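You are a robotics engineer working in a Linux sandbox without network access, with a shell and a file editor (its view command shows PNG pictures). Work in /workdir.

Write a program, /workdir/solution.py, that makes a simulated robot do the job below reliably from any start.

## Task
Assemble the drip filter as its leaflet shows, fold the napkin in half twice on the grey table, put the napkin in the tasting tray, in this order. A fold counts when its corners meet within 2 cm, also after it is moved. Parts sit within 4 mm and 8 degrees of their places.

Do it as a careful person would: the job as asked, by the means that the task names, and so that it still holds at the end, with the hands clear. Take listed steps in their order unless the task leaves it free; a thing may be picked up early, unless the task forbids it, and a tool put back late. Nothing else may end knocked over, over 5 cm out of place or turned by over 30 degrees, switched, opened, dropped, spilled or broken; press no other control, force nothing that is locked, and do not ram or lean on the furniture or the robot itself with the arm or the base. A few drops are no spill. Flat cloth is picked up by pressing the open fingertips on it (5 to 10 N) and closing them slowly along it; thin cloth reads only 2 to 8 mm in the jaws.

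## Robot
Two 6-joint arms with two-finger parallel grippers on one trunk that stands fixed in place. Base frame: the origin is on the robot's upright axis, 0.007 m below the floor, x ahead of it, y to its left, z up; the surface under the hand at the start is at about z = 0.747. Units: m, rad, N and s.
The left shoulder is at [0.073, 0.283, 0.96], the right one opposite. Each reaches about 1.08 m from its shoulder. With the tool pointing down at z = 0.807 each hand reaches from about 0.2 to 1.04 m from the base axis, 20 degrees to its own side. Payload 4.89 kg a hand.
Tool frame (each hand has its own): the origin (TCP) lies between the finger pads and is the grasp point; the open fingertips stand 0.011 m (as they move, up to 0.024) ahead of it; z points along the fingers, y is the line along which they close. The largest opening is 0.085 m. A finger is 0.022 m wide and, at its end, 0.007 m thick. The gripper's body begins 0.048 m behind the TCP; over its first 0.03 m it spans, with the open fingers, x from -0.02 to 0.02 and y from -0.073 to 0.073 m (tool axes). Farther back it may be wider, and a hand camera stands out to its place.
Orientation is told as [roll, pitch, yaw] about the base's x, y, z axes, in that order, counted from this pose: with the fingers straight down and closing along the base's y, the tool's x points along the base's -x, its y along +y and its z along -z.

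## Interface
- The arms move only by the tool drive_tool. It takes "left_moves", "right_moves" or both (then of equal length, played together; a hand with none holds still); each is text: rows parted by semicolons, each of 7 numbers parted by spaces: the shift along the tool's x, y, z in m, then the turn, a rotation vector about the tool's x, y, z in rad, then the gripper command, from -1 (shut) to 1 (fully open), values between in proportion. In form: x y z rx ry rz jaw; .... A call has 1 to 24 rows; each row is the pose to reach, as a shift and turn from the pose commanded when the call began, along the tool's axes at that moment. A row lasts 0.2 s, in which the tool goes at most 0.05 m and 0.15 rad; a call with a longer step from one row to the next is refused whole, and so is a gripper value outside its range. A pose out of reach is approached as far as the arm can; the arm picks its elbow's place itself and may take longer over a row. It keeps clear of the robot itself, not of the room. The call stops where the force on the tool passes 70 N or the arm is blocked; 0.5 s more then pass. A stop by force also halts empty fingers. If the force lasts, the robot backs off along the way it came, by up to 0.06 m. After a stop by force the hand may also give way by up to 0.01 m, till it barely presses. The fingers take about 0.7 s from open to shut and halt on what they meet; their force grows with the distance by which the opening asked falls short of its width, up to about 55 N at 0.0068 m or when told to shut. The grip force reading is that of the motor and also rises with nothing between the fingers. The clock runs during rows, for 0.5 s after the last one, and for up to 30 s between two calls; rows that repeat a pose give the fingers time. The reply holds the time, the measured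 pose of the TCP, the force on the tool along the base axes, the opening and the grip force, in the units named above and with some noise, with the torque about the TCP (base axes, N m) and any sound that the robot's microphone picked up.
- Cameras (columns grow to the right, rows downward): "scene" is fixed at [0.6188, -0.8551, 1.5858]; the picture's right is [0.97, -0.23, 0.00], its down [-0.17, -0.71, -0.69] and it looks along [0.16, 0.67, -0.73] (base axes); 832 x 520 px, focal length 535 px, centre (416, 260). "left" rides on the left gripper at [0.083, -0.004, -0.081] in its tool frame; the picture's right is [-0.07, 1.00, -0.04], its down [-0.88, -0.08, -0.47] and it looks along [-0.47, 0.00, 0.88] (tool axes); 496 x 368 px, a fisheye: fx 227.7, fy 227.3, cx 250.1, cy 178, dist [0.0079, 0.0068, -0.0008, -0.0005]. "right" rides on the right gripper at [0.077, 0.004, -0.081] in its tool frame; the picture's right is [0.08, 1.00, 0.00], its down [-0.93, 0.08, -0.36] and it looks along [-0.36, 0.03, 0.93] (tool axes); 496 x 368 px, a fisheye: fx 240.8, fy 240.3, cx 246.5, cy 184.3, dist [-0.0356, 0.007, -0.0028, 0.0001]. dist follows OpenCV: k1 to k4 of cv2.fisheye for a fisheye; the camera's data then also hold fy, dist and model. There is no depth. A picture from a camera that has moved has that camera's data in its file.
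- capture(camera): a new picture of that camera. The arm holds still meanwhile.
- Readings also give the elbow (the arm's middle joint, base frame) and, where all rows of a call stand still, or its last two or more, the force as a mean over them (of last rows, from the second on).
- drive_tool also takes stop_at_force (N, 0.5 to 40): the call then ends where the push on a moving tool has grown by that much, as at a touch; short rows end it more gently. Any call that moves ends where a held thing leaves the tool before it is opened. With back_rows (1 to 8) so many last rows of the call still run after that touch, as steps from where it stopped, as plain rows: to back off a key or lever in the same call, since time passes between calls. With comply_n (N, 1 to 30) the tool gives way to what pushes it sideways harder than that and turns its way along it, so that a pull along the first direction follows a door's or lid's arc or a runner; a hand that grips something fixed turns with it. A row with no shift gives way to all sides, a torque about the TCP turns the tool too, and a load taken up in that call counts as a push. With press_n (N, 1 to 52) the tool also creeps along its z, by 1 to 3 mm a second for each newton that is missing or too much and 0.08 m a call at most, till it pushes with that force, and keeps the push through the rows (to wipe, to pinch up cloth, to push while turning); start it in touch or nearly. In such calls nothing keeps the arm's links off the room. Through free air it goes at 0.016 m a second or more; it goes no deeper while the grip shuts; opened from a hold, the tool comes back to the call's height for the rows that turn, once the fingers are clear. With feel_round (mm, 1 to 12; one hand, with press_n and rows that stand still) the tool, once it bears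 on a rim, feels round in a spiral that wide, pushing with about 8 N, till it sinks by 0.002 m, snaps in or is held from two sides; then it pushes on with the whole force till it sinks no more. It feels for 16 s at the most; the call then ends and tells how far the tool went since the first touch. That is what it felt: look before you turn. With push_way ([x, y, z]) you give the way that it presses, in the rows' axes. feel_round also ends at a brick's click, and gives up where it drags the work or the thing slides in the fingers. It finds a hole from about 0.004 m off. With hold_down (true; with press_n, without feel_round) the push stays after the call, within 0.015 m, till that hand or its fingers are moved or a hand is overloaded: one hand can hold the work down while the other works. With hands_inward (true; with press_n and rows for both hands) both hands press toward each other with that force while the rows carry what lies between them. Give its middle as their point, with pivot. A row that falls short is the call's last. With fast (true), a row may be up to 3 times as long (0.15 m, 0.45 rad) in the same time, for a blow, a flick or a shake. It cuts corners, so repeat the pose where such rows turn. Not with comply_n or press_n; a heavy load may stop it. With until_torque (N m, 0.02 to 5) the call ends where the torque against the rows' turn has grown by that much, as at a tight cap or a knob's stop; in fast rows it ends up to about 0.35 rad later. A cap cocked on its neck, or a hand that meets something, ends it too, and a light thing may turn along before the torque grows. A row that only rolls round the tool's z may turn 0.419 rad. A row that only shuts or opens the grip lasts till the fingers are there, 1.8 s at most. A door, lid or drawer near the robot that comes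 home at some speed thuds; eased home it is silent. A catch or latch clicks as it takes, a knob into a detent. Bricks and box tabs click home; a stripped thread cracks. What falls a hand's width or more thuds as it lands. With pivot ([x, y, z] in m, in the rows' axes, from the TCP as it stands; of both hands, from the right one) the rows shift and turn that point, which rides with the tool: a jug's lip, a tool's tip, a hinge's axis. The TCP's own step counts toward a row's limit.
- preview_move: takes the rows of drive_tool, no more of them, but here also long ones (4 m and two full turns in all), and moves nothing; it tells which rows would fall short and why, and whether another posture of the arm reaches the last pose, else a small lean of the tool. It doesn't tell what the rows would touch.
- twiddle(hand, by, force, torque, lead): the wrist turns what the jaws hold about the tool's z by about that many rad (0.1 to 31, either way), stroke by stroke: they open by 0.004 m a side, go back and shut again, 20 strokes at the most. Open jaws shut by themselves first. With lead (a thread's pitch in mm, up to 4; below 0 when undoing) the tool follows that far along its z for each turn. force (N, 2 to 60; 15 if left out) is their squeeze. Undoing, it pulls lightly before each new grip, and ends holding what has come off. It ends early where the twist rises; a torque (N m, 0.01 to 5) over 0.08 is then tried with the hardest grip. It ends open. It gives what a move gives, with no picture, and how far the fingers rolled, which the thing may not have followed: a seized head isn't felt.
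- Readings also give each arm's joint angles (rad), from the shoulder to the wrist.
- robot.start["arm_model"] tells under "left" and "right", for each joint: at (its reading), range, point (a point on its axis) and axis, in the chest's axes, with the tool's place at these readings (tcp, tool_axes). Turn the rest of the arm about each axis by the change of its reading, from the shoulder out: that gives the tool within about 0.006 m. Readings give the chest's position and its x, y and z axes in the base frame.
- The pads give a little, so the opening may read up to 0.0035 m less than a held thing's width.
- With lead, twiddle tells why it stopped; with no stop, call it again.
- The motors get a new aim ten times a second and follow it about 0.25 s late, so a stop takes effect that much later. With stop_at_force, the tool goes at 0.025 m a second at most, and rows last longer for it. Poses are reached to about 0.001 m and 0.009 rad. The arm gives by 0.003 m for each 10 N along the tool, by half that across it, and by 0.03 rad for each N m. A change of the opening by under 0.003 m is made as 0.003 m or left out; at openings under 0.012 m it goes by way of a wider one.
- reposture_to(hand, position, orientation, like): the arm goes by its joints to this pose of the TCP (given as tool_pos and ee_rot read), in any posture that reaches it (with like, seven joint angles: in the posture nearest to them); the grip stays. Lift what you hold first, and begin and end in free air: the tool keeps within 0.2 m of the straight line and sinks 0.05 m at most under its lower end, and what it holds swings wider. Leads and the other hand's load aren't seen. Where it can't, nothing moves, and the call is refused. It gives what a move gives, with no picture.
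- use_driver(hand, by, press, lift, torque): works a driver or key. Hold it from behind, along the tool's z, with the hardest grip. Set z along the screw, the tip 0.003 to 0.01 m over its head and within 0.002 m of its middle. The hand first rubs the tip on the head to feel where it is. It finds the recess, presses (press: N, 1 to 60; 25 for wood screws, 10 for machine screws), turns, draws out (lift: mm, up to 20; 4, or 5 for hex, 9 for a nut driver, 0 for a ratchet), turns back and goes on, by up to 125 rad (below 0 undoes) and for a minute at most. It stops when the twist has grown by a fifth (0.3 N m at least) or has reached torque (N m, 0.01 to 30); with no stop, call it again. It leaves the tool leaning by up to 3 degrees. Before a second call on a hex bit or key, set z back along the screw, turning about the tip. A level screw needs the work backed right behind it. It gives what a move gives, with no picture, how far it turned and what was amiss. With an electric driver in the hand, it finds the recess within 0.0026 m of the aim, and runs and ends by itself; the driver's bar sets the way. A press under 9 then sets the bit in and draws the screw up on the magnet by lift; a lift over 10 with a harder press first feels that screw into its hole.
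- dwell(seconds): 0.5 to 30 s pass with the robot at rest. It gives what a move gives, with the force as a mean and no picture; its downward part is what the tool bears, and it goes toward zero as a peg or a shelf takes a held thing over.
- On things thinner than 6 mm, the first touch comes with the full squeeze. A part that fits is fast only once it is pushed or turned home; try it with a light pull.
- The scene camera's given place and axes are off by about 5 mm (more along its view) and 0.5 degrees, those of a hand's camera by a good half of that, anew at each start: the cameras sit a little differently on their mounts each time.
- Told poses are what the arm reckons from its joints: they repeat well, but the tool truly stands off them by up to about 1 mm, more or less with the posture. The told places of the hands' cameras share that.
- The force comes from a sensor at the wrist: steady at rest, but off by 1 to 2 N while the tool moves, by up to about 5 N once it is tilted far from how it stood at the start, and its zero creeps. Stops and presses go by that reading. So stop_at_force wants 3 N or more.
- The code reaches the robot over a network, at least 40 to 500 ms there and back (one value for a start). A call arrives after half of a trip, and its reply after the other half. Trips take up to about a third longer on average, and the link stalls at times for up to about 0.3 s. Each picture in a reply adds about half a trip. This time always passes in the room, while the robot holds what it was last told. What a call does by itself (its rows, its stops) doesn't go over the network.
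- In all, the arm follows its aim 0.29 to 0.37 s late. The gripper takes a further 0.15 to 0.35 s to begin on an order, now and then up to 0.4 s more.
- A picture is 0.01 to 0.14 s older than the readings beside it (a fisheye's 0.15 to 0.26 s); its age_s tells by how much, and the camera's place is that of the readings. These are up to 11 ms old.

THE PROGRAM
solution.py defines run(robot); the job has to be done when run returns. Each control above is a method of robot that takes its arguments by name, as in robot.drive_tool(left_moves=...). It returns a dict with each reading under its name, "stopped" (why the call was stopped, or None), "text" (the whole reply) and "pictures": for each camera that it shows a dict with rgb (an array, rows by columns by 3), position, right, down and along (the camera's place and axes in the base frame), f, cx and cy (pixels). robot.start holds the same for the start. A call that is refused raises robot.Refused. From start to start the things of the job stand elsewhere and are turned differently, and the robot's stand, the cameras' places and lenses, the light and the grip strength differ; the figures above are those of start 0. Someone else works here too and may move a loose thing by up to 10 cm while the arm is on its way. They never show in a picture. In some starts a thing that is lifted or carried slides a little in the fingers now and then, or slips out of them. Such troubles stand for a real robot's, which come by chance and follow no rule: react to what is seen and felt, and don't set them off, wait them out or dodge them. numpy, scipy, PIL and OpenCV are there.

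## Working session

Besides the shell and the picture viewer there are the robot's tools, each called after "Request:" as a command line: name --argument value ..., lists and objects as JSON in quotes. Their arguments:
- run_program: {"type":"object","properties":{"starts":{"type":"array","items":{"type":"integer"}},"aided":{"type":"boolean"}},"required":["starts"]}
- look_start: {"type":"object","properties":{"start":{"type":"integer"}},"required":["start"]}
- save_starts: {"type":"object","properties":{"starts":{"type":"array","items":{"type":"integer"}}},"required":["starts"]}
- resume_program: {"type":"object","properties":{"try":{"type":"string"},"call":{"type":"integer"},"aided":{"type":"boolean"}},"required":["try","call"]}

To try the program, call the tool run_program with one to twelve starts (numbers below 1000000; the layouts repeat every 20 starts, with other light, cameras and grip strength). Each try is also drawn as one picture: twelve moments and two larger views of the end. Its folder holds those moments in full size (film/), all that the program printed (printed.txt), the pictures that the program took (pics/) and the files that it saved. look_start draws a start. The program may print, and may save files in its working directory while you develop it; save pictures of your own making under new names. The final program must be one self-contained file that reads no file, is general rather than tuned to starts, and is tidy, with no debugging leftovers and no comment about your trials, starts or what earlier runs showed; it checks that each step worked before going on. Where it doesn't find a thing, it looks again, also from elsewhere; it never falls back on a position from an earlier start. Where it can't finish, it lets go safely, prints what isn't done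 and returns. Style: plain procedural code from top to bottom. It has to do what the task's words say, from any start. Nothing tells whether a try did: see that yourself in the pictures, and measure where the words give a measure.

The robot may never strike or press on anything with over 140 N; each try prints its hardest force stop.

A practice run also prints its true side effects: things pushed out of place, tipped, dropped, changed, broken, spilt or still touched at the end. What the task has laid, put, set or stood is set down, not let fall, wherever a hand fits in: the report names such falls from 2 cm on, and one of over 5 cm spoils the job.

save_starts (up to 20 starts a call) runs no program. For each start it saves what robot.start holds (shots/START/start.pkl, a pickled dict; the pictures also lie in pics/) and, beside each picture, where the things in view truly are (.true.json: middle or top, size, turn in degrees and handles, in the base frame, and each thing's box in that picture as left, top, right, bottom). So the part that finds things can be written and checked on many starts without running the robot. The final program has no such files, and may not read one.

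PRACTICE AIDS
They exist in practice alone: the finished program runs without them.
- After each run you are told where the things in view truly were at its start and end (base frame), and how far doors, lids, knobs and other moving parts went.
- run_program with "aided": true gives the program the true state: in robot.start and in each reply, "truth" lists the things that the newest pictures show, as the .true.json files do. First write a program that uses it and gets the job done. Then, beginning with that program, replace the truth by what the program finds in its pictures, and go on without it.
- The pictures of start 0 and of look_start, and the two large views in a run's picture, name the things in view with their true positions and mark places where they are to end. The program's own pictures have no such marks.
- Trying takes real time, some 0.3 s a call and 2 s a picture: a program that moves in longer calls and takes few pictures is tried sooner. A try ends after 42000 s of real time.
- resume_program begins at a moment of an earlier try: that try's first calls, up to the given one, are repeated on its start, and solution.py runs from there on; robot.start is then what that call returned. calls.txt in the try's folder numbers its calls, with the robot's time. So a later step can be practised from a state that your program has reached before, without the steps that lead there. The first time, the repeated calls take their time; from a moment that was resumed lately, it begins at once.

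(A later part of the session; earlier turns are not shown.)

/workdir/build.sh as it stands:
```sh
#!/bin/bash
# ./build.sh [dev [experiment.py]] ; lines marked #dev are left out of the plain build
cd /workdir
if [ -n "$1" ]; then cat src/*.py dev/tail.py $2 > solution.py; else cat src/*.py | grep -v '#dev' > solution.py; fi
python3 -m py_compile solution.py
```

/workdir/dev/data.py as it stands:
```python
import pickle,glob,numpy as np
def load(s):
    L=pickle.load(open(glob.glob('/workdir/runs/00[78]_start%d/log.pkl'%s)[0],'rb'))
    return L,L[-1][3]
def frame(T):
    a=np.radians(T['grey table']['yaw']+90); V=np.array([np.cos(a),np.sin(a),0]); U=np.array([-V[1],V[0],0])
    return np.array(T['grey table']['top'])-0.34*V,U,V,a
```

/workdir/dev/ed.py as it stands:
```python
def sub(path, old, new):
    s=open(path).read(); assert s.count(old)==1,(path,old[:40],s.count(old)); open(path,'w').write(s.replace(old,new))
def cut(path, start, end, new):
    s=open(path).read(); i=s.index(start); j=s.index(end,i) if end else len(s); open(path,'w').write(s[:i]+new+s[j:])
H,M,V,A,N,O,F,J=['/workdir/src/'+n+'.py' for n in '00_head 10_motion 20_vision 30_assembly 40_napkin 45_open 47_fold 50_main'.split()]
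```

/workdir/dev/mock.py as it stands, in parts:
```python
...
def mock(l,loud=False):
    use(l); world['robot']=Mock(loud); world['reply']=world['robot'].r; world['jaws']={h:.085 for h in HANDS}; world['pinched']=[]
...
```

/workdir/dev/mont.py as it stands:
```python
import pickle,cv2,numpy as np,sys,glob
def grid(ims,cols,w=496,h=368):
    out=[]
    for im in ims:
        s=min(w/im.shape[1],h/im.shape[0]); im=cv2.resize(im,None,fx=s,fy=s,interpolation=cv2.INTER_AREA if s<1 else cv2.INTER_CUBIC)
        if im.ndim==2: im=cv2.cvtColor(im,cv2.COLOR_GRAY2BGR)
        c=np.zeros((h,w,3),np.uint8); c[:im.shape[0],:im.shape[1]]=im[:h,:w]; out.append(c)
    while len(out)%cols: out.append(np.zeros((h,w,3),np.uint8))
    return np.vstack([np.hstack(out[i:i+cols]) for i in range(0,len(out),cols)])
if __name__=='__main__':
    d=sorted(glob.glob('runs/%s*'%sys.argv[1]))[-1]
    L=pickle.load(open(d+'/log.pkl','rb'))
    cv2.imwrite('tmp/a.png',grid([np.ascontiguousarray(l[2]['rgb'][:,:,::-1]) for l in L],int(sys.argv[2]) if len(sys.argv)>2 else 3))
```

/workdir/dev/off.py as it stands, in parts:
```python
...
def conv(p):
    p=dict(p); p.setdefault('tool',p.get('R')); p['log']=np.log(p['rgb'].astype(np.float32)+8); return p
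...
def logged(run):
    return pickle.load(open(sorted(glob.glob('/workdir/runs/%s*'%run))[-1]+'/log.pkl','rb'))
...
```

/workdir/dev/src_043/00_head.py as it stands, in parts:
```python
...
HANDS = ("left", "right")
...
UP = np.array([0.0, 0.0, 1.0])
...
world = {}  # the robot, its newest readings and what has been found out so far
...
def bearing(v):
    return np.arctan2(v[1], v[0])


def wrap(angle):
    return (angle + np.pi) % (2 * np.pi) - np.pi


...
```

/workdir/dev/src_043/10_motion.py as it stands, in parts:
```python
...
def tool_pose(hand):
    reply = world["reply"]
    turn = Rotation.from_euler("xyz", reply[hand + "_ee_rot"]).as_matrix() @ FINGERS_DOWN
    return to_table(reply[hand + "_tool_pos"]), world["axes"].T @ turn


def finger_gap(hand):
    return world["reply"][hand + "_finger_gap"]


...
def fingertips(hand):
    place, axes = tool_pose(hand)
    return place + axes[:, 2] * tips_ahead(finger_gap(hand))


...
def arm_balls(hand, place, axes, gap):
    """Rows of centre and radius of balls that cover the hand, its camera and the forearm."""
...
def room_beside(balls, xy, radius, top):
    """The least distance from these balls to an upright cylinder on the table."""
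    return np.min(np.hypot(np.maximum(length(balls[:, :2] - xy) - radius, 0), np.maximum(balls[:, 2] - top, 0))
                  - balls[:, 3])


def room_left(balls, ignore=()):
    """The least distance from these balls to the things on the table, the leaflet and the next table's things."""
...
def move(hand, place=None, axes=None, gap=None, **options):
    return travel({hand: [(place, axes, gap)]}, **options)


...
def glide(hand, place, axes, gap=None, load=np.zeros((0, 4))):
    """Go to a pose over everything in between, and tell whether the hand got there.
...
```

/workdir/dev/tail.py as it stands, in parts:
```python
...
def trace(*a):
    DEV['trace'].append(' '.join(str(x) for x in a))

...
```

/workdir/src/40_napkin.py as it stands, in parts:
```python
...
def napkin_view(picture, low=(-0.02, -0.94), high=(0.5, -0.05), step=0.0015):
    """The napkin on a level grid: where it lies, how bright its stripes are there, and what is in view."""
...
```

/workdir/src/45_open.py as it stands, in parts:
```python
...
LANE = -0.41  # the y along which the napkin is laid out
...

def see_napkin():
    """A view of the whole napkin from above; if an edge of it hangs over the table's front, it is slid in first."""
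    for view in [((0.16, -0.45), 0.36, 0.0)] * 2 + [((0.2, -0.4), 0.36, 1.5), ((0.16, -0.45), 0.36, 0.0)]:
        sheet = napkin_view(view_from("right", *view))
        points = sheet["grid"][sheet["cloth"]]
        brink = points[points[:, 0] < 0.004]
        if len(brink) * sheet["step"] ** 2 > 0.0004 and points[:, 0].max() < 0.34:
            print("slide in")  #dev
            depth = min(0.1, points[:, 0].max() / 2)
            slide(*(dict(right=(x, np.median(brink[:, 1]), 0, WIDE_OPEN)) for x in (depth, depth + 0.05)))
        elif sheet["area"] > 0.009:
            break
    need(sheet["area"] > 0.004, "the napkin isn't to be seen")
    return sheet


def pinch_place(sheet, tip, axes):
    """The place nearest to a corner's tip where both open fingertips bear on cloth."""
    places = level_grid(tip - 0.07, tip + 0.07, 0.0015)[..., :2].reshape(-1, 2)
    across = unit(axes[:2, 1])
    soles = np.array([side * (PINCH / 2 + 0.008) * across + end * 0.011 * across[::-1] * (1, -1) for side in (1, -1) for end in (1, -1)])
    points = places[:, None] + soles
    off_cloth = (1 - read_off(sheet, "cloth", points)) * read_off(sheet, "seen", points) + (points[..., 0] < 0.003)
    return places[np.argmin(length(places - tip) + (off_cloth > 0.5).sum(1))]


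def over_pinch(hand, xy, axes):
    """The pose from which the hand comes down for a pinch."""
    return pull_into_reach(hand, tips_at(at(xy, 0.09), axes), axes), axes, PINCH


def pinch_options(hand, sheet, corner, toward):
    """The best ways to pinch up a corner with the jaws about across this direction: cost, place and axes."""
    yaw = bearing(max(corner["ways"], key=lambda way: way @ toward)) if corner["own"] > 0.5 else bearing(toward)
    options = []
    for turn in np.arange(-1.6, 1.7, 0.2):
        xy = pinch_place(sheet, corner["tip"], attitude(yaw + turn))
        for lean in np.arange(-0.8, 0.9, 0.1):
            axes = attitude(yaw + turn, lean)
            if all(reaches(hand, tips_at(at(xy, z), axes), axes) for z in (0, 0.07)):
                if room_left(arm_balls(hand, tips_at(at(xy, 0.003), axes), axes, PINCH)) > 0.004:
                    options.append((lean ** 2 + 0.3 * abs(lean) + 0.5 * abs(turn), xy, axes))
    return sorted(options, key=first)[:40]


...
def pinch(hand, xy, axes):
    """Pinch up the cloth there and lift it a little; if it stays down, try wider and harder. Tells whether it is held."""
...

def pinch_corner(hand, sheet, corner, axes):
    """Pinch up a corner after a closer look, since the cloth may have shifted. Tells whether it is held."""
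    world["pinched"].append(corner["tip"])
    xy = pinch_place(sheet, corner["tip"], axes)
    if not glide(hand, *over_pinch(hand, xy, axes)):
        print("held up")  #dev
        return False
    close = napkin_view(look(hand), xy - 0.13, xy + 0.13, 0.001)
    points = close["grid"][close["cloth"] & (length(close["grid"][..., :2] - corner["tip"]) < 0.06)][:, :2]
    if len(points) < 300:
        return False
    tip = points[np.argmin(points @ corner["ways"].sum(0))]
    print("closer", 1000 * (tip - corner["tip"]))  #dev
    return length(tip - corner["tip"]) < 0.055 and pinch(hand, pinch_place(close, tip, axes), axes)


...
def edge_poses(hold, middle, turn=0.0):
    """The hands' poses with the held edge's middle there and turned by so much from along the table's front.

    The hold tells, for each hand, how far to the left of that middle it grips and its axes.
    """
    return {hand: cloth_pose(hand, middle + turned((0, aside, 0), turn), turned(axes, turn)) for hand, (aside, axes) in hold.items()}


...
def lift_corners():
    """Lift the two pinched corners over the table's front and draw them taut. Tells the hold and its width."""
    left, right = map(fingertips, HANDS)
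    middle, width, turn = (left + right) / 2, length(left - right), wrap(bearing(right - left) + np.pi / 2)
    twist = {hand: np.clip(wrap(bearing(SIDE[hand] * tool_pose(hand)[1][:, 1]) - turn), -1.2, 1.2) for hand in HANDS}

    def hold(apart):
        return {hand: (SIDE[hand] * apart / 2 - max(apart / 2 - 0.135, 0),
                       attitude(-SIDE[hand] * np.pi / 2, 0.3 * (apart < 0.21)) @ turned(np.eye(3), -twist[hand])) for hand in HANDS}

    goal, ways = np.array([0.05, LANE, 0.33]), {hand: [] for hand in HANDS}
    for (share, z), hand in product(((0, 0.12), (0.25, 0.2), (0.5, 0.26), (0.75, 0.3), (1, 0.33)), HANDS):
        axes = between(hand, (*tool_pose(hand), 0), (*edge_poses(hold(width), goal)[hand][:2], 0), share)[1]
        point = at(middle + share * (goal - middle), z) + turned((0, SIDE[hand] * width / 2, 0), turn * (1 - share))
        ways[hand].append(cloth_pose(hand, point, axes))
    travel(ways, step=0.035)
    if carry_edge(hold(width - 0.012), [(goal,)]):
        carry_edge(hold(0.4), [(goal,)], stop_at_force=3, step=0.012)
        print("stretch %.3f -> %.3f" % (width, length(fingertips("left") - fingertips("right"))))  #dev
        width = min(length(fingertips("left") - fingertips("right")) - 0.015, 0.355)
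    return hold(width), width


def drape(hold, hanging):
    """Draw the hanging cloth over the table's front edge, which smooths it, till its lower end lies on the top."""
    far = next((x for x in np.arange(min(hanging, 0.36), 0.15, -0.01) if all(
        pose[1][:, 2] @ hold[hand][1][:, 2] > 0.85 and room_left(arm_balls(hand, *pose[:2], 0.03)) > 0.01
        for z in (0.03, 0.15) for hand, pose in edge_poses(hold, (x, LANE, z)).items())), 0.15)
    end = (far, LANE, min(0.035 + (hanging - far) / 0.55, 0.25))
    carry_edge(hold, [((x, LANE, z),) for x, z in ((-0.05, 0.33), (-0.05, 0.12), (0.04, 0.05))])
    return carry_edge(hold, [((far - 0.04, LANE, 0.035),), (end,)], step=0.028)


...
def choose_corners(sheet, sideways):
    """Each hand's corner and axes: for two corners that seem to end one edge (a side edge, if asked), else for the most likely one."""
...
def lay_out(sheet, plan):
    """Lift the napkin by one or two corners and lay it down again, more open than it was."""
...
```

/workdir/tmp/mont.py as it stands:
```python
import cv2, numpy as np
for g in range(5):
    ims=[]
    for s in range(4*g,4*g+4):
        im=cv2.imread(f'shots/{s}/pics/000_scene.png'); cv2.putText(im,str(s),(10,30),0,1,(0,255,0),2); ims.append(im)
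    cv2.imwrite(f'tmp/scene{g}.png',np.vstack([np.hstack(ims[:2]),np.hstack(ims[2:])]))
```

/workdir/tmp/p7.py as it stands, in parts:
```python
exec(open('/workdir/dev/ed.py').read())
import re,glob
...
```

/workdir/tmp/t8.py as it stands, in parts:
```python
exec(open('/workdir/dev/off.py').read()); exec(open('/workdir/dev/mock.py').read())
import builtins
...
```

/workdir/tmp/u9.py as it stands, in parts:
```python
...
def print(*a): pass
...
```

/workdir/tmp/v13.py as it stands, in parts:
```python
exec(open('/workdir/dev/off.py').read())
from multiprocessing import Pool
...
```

View /workdir/tmp/a.png

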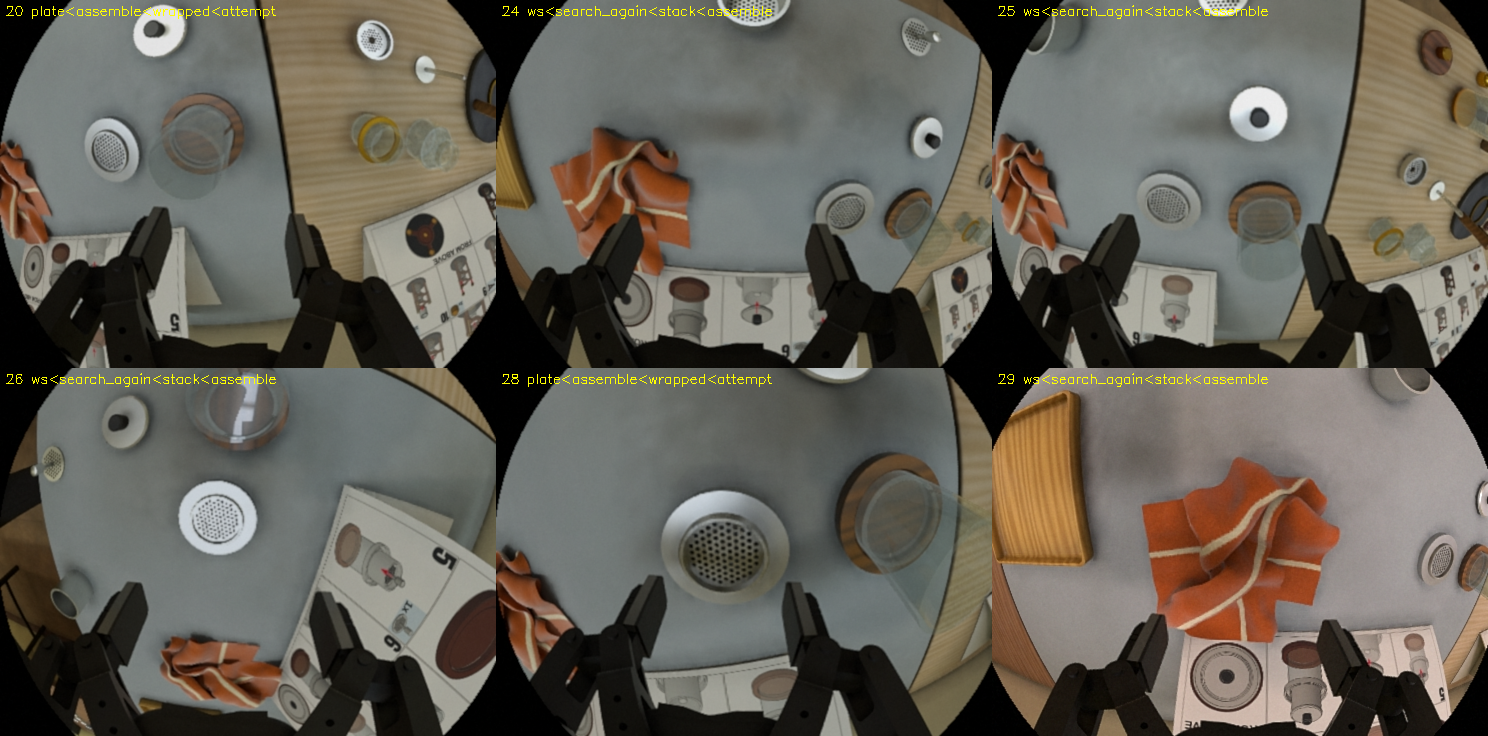

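```bash
cd /workdir && cat > dev/curl.py <<'EOF'
# per corner: pinches near it (distance of the pinch from the tip, mm) and its heights when trailing, on either face
import re,glob,sys,numpy as np
C=lambda l:np.array(eval(re.search(r' C(\[\[.*?\]\])',l)[1]),float)
tab={}
for a in sys.argv[1:]:
 for d in sorted(glob.glob('/workdir/runs/%s*'%a)):
  T=open(d+'/trace.txt').read().split('\n'); pin=[[] for _ in range(4)]; zs=[{} for _ in range(4)]
  for i,l in enumerate(T):
    m=re.search(r'# \w+ pinch \[ *(\S+) +(\S+?) *\] (\S+)',l)
    if m and float(m[3])>.6:
        c=C(T[i-3]); ds=np.linalg.norm(c[:,:2]-1000*np.array(m.groups()[:2],float),axis=1)
        for k in np.flatnonzero(ds<60): pin[k].append(int(ds[k]))
    if l.startswith('MARK fold_over') :
        c=np.array(eval(l[l.index('[['):]),float)
        if min(np.linalg.norm(c[i]-c[j]) for i in range(4) for j in range(i))<250: continue
        j=next(k for k in range(i,0,-1) if 'feel_down<slide' in T[k]); c=C(T[j])
        face=int(np.cross(c[1]-c[0],c[2]-c[1])[2]>0)
        for k in range(4): zs[k].setdefault((len(pin[k]),face),[]).append(c[k,2])
  out=[]
  for k in range(4):
    for n in sorted({n for n,f in zs[k]}):
        z=[int(np.median(zs[k][n,f])) for f in (0,1) if (n,f) in zs[k]]; tab.setdefault(min(n,3),[]).append(max(z)) if len(z)==2 else 0
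for n in sorted(tab): print(n,'mean %.1f'%np.mean(tab[n]),sorted(tab[n]))
EOF
python3 dev/curl.py 040 041 042 043
```

```text
Traceback (most recent call last):
  File "/workdir/dev/curl.py", line 16, in <module>
    j=next(k for k in range(i,0,-1) if 'feel_down<slide' in T[k]); c=C(T[j])
StopIteration
```

```bash
cd /workdir && sed -i "s/    if l.startswith('MARK fold_over') :/    if l.startswith('MARK fold_over') and any('feel_down<slide' in x for x in T[:i]):/" dev/curl.py && python3 dev/curl.py 040 041 042 043; grep -c "feel_down<slide" runs/04[0-3]*/trace.txt | grep ":0"; grep -m3 feel_down runs/043_start93/trace.txt | cut -c1-80;  grep " slide<" runs/043_start93/trace.txt | head -2| cut -c1-80
```

```text
0 mean 5.9 [0, 0, 1, 1, 1, 1, 2, 4, 4, 7, 9, 13, 14, 15, 17]
1 mean 7.1 [0, 1, 1, 1, 2, 3, 3, 3, 4, 4, 4, 5, 6, 6, 7, 7, 8, 9, 10, 10, 10, 11, 12, 13, 13, 14, 25]
2 mean 6.8 [1, 1, 1, 1, 1, 2, 2, 2, 2, 2, 3, 4, 4, 5, 5, 5, 5, 6, 7, 7, 11, 14, 14, 14, 15, 17, 20, 20]
3 mean 11.5 [1, 2, 2, 4, 6, 6, 7, 8, 9, 9, 9, 10, 10, 11, 11, 12, 12, 13, 13, 14, 14, 20, 20, 21, 21, 22, 24]
runs/040_start62/trace.txt:0
runs/041_start67/trace.txt:0
runs/041_start73/trace.txt:0
runs/041_start78/trace.txt:0
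runs/043_start88/trace.txt:0
5 9s feel_down<find_table<survey R [ 0.08   -0.6083  0.0216] g0.0000 F[-0.3, 0.2
6 10s feel_down<find_table<survey R [ 0.08   -0.6083  0.0216] g0.0000 F[0.1, 0.3
38 97s feel_down<take:cup<bring L [ 0.3015 -0.0312  0.0462] g0.0683 F[0.1, 0.4, 
370 844s slide<slide_out_by_corners<serve_napkin L [ 0.021  -0.2345  0.0252] g0.
371 845s slide<slide_out_by_corners<serve_napkin L [ 0.0212 -0.2344  0.0735] g0.
```

```bash
cd /workdir && python3 - <<'EOF'
s=open('dev/curl.py').read()
s=s.replace("  out=[]\n","  rows.append('%2d %s '%(int(d.split('start')[1])%20,d[-11:].replace('start',''))+' | '.join(('%-16s'%' '.join('%dp:%s/%s'%(n,*[int(np.median(zs[k][n,f])) if (n,f) in zs[k] else '-' for f in (0,1)]) for n in sorted({n for n,f in zs[k]})[:2])) for k in range(4)))\n").replace("tab={}","tab={}; rows=[]")+"print('\\n'.join(sorted(rows)))\n"
open('dev/curl.py','w').write(s)
EOF
python3 dev/curl.py 040 041 042 043 | tail -n +5
```

```text
 0 040_60 2p:12/- 3p:12/-  | 2p:1/-           | 3p:1/-           | 2p:1/- 3p:1/-   
 0 042_80 1p:10/1          | 1p:3/2           | 2p:4/1           | 2p:2/5          
 1 042_81 1p:3/1           | 2p:1/1           | 2p:14/1          | 2p:1/5          
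 2 040_62                  |                  |                  |                 
 2 041_62 1p:2/6           | 1p:9/0           | 1p:7/4           | 4p:1/14         
 2 042_82 1p:3/1           | 2p:3/1           | 2p:14/1          | 2p:3/4          
 3 042_83 1p:6/0           | 0p:4/0           | 0p:0/0           | 1p:5/13         
 4 042_84 5p:6/2           | 5p:0/21          | 6p:0/9           | 9p:13/1         
 5 042_85 1p:1/2           | 0p:1/1           | 1p:1/1           | 2p:1/2          
 6 042_86 0p:17/11         | 0p:1/1           | 1p:1/13          | 1p:1/7          
 7 040_67 2p:1/2           | 4p:21/1          | 4p:1/24          | 4p:-41/6        
 7 041_67                  |                  |                  |                 
 7 042_67 2p:1/-           | 3p:1/-           | 2p:5/-           | 2p:1/-          
 7 043_87 3p:3/-           | 2p:14/-          | 1p:1/-           | 3p:1/-          
 8 043_88                  |                  |                  |                 
 9 043_89 2p:17/-          | 1p:26/-          | 0p:4/-           | 0p:1/-          
10 040_70                  |                  |                  |                 
10 043_90 0p:13/0 2p:6/0   | 1p:0/- 2p:2/-    | 2p:8/- 3p:16/-   | 2p:0/5 4p:5/22  
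11 040_51                  |                  |                  |                 
11 041_71 2p:11/0 4p:0/4   | 3p:0/8 5p:0/14   | 1p:0/1 3p:1/1    | 2p:0/1          
11 043_91 3p:9/0 4p:0/9    | 4p:2/0           | 4p:2/1           | 6p:11/20 7p:13/5
12 040_52 1p:12/1          | 1p:10/1          | 2p:7/6           | 1p:1/25         
12 041_72 2p:13/-          | 3p:0/-           | 2p:0/-           | 2p:0/-          
12 043_92 5p:0/-           | 6p:0/-           | 6p:7/-           | 5p:12/-         
13 040_53 0p:4/2           | 0p:2/1           | 1p:1/1           | 1p:1/4          
13 041_73                  |                  |                  |                 
13 042_73 0p:1/0           | 0p:0/0           | 1p:0/4           | 1p:0/0          
13 043_93 1p:8/0           | 3p:0/11          | 4p:9/20          | 2p:15/9         
14 041_74                  |                  |                  |                 
14 043_94                  |                  |                  |                 
15 040_55 4p:24/- 7p:9/-   | 3p:13/- 7p:6/-   | 3p:16/- 4p:3/-   | 3p:1/- 5p:16/-  
15 041_75                  |                  |                  |                 
15 043_95 0p:13/-          | 1p:1/-           | 1p:12/-          | 1p:1/-          
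16 040_56                  |                  |                  |                 
16 041_76 1p:1/11          | 1p:5/5           | 0p:1/14          | 2p:3/17         
16 042_76 3p:11/1          | 0p:9/3           | 0p:1/7           | 3p:12/1         
16 043_96                  |                  |                  |                 
17 040_57 2p:0/-           | 2p:2/-           | 1p:3/-           | 2p:0/-          
17 041_77                  |                  |                  |                 
17 042_77 1p:10/0          | 2p:1/2           | 2p:2/0           | 2p:3/20         
17 043_97 2p:14/0          | 2p:5/2           | 2p:20/6          | 2p:2/2          
18 040_58                  |                  |                  |                 
18 041_78                  |                  |                  |                 
18 042_78 2p:1/1           | 2p:1/1           | 2p:1/1           | 2p:1/7          
18 043_98                  |                  |                  |                 
19 040_59 0p:15/- 3p:12/-  | 0p:1/- 3p:1/-    | 1p:3/- 2p:4/-    | 1p:0/- 2p:12/-  
19 041_59 0p:15/0          | 0p:1/0           | 1p:0/4           | 1p:1/14         
19 041_79 4p:0/-           | 3p:0/-           | 4p:1/-           | 2p:8/-          
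```

```bash
cd /workdir && cat > dev/lift.py <<'EOF'
import re,glob,sys,numpy as np
C=lambda l:np.array(eval(re.search(r' C(\[\[.*?\]\])',l)[1]),float)
for a in sys.argv[1:]:
 for d in sorted(glob.glob('/workdir/runs/%s*'%a)):
  T=open(d+'/trace.txt').read(); out=[]
  for part in T.split('MARK ')[1:]:
    if not part.startswith('lay_out'):
        if part[0]=='f': out.append('F')
        continue
    L=part.split('\n'); who=''
    for i,l in enumerate(L):
        m=re.search(r'# (\w)\w+ pinch \[ *(\S+) +(\S+?) *\] (\S+)',l)
        if m:
            ds=np.linalg.norm(C(L[i-3])[:,:2]-1000*np.array(m.groups()[1:3],float),axis=1); who+=('!' if float(m[4])<.6 else str(ds.argmin()) if ds.min()<55 else 'x')+("'" if float(m[4])>2.7 else '')
    F=[np.linalg.norm(eval(f)) for l in L if 'lift_corners' in l or 'drape' in l for f in re.findall(r' F(\[.*?\])',l)]
    s=re.search(r'stretch (\S+) -> (\S+)',part)
    out.append(who+('(%d>%d)'%(100*float(s[1]),100*float(s[2])) if s else '')+('%dN'%max(F) if F and max(F)>8 else '')+('LOST' if re.search('(lift_corners|carry_edge).*held thing',part) else ''))
  print(d.split('start')[1],' '.join(out))
EOF
python3 dev/lift.py 042 043
```

```text
67 31(17>36) 32(21>29) !21(26>27) 10(29>29) F F
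73 !32(20>27) F F F
76 30(16>29) F 30(26>27) F 30(26>27) F F F F F
77 30(16>23) 32(22>25) 1 12(28>29) F F F F
78 30(13>27) 3!2(23>26) 1!2(24>25) 10(29>30) F F F
80 30(16>24) 23(21>40) 21(14>31) F F F F
81 30(17>31) 3!2(24>25) 21(24>31) F F F
82 31(19>33) 2!3(22>28) 12(25>26) F F F F
83 30'(23>29) F F F F F F
84 3 21' 2!1 01(14>30) 12(22>25) 10(22>22) 30(23>23) 32(28>31)LOST 3!0(10>7)58N x'3(13>21) 3 32(22>31) F F F F
85 3!2(19>27) 03(26>27) F F F
86 3!2(21>28) F F F F F
87 30(16>30) !2!0(20>40) !x1(23>24) 30(27>29) F F F
88 
89 x0(14>34) 1!0(28>28) F F F F
90 x323NLOST x2(12>15) 12(24>26) F 21(25>27) F 21(28>29) F F 3!1(29>30) 21(28>30) 23(25>28) F F F F
91 30(15>26) !30(27>28) F 23LOST x 30(21>27) F 23(27>21)59N 21(20>25) !31'(11>24) 21(23>25) F F F F F 30(29>30) F F F F F F
92 0'2(18>30) 30(25>29) 23(22>25) 1!2(24>27) 10(24>25) 3!! 2'1(24>26) 3238NLOST 01(12>12) 3x(18>27) 21(24>27) F 21(27>29) F 3229NLOST 03(23>24) F F
93 3!2'LOST 3x'(5>8) !2x(14>20) !1!2LOST 12(24>25) F F F
94 30(15>18) 21(24>32) 3!0(26>27) F 30(26>30) F F F F F
95 3 2!1(14>27) F F F
96 3 3!x(26>29) F F
97 30(16>21) !20(20>33) 21(27>29) F F F F
98 30(13>22) 32(22>23) 1!2(24>25) 23(27>29) 1!0(25>27) F F
```

```bash
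cd /workdir && cat > tmp/p8.py <<'EOF'
exec(open('/workdir/dev/ed.py').read())
sub(O,'''    """The best ways to pinch up a corner with the jaws about across this direction: cost, place and axes."""
    yaw = bearing(max(corner["ways"], key=lambda way: way @ toward)) if corner["own"] > 0.5 else bearing(toward)
''','''    """The best ways to pinch up a corner with the jaws about across this direction: cost, place and axes.

    A pinch leaves a crease, which curls the tip least if it runs along the corner's diagonal.
    """
    yaw = bearing(toward) + np.clip(wrap(bearing(corner["ways"].sum(0)) - bearing(toward)), -1, 1) * (corner["own"] > 0.25)
''')
sub(O,"end * 0.011 * across","end * 0.008 * across")
sub(O,'''    goal, ways = np.array([0.05, LANE, 0.33]), {hand: [] for hand in HANDS}
''','''    goal, ways = np.array([0.05, LANE, 0.33]), {hand: [] for hand in HANDS}
    slack = np.clip(width - 0.18, 0.012, 0.07)
''')
sub(O,"(*edge_poses(hold(width), goal)[hand][:2], 0)","(*edge_poses(hold(width - slack), goal)[hand][:2], 0)")
sub(O,"SIDE[hand] * width / 2, 0), turn * (1 - share))","SIDE[hand] * (width - slack * min(0.5 + share, 1)) / 2, 0), turn * (1 - share))")
sub(O,"hold(width - 0.012)","hold(width - slack)")
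EOF
python3 tmp/p8.py && cat > tmp/t9.py <<'EOF'
exec(open('/workdir/dev/off.py').read()); exec(open('/workdir/dev/mock.py').read())
import builtins
print=lambda *a:None
def pinch_corner(hand,sheet,corner,axes):
    xy=pinch_place(sheet,corner['tip'],axes); glide(hand,*over_pinch(hand,xy,axes)); return pinch(hand,xy,axes)
for r in sys.argv[1:]:
    L=logged(r)
    for l,n in zip(L,L[1:]):
        if 'see_napkin' in l['where'] and 'pinch_corner' in n['where']:
            mock(l); sh=napkin_view(conv(l['pic'])); plan=choose_corners(sh,False); lay_out(sh,plan)
            builtins.print(r[-2:],[(h[0],round(c['own'],2),round(np.degrees(wrap(bearing(-a[:,0])-bearing(c['ways'].sum(0)))))) for h,(c,a) in plan.items()].__repr__().replace('np.float64',''),*world['robot'].worst.values())
EOF
time python3 tmp/t9.py 043_start98 043_start97 043_start94 042_start81 042_start77
```

```text
98 [('r', (0.99), 0), ('l', (0.04), -42)] (0.028, 'drop_clothl') (0.025, 'lift_corners') (0.015, 'drop_clothl')
98 [('r', (0.13), 29), ('l', (1.0), 0)] (0.035, 'drop_clothl') (0.02, 'lift_corners') (0.015, 'drop_clothl')
98 [('r', (0.77), 0), ('l', (1.0), 0)] (0.035, 'drop_clothl') (0.019, 'lift_corners') (0.015, 'drop_clothl')
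98 [('r', (0.98), 0), ('l', (0.09), -43)] (0.031, 'drop_clothl') (0.043, 'pinch') (0.015, 'drop_clothl')
98 [('r', (0.99), 0), ('l', (0.3), 0)] (0.035, 'drop_clothl') (0.035, 'lift_corners') (0.015, 'drop_clothl')
97 [('r', (0.95), 0), ('l', (0.06), -49)] (0.038, 'pinch_cornerl') (0.021, 'lift_corners') (0.015, 'drop_clothl')
97 [('r', (0.99), 0), ('l', (0.05), -64)] (0.037, 'pinch_cornerl') (0.019, 'lift_corners') (0.015, 'drop_clothl')
97 [('r', (0.15), 52), ('l', (0.84), 0)] (0.039, 'pinch_cornerl') (0.065, 'lift_corners') (0.015, 'drop_clothl')
94 [('r', (0.87), 7), ('l', (0.94), -42)] (-0.007, 'drop_clothl') (0.052, 'lift_corners') (0.015, 'drapel')
94 [('r', (1.0), 0), ('l', (0.97), 0)] (-0.007, 'drop_clothl') (0.051, 'lift_corners') (0.015, 'drapel')
81 [('r', (1.0), 0), ('l', (0.0), 17)] (0.014, 'drop_clothr') (0.071, 'lift_corners') (0.016, 'drapel')
81 [('r', (0.04), 35), ('l', (1.0), 0)] (0.015, 'drop_clothl') (0.05, 'lift_corners') (0.016, 'drapel')
81 [('r', (0.2), -64), ('l', (0.94), 0)] (0.015, 'drop_clothl') (0.002, 'lift_corners') (0.016, 'drapel')
77 [('r', (0.91), 0), ('l', (0.07), -51)] (0.038, 'pinch_cornerl') (0.021, 'lift_corners') (0.016, 'drop_clothl')
77 [('r', (0.06), 50), ('l', (1.0), 0)] (0.038, 'pinch_cornerl') (0.023, 'lift_corners') (0.016, 'drop_clothl')
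77 [('r', (0.7), 11), ('l', (0.99), 0)] (0.038, 'pinch_cornerl') (0.015, 'lift_corners') (0.016, 'drop_clothl')
77 [('r', (0.03), -30), ('l', (0.61), 0)] (0.037, 'pinch_cornerl') (0.059, 'lift_corners') (0.015, 'pinch_cornerl')
real	0m57.661s
user	0m57.696s
sys	0m0.140s
```

```bash
cd /workdir && cat > tmp/t10.py <<'EOF'
exec(open('/workdir/dev/off.py').read()); exec(open('/workdir/dev/mock.py').read())
import builtins
print=lambda *a:None
def pinch_corner(hand,sheet,corner,axes):
    xy=pinch_place(sheet,corner['tip'],axes); glide(hand,*over_pinch(hand,xy,axes)); return pinch(hand,xy,axes)
_d=drop_cloth
def tell():
    b=arm_balls('left',*tool_pose('left'),finger_gap('left')); r=[room_left(x[None]) for x in b]; i=np.argmin(r)
    builtins.print(np.round(tool_pose('left')[0],3),np.round(tool_pose('left')[1][:,2],2),i,np.round(b[i],3),round(r[i],3),'stack',round(room_beside(b,*world['things']['lid']),3),round(room_beside(b,*world['things']['plate']),3),world['leaflet'])
def drop_cloth(h):
    tell(); move('left',tool_pose('left')[0]-UP*max(fingertips('left')[2]-.015,0)); tell(); _d(h); tell()
for r in sys.argv[1:]:
    L=logged(r)
    for l,n in zip(L,L[1:]):
        if 'see_napkin' in l['where'] and 'pinch_corner' in n['where']:
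            mock(l); sh=napkin_view(conv(l['pic'])); plan=choose_corners(sh,False); lay_out(sh,plan); break
EOF
python3 tmp/t10.py 043_start94 043_start96
```

```text
[ 0.28  -0.271  0.099] [ 0.43 -0.18 -0.89] 14 [ 0.122 -0.077  0.267  0.055] 0.052 stack 0.052 0.068 (array([ 0.42555891, -0.31703144]), array([ 0.99920011, -0.03998933]))
[ 0.28  -0.271  0.037] [ 0.43 -0.18 -0.89] 14 [ 0.122 -0.077  0.205  0.055] -0.007 stack -0.007 0.053 (array([ 0.42555891, -0.31703144]), array([ 0.99920011, -0.03998933]))
[ 0.28  -0.271  0.127] [ 0.43 -0.18 -0.89] 3 [ 0.176 -0.207  0.171  0.034] 0.07 stack 0.07 0.084 (array([ 0.42555891, -0.31703144]), array([ 0.99920011, -0.03998933]))
[ 0.29  -0.271  0.08 ] [ 0.39 -0.16 -0.9 ] 14 [ 0.14  -0.079  0.257  0.055] 0.066 stack 0.066 0.087 (array([ 0.4729484 , -0.31182617]), array([ 0.99968752, -0.0249974 ]))
[ 0.29  -0.271  0.037] [ 0.39 -0.16 -0.9 ] 14 [ 0.14  -0.079  0.214  0.055] 0.03 stack 0.03 0.076 (array([ 0.4729484 , -0.31182617]), array([ 0.99968752, -0.0249974 ]))
[ 0.286 -0.269  0.127] [ 0.39 -0.16 -0.9 ] 3 [ 0.181 -0.212  0.176  0.034] 0.093 stack 0.093 0.108 (array([ 0.4729484 , -0.31182617]), array([ 0.99968752, -0.0249974 ]))
```

```bash
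cd /workdir && python3 - <<'EOF'
exec(open('/workdir/dev/ed.py').read())
sub(O,"for z in (0.03, 0.15) for hand","for z in (0.015, 0.15) for hand")
EOF
./build.sh dev && rm -rf dev/src_044 && cp -r src dev/src_044
```

```text
(no output)
```

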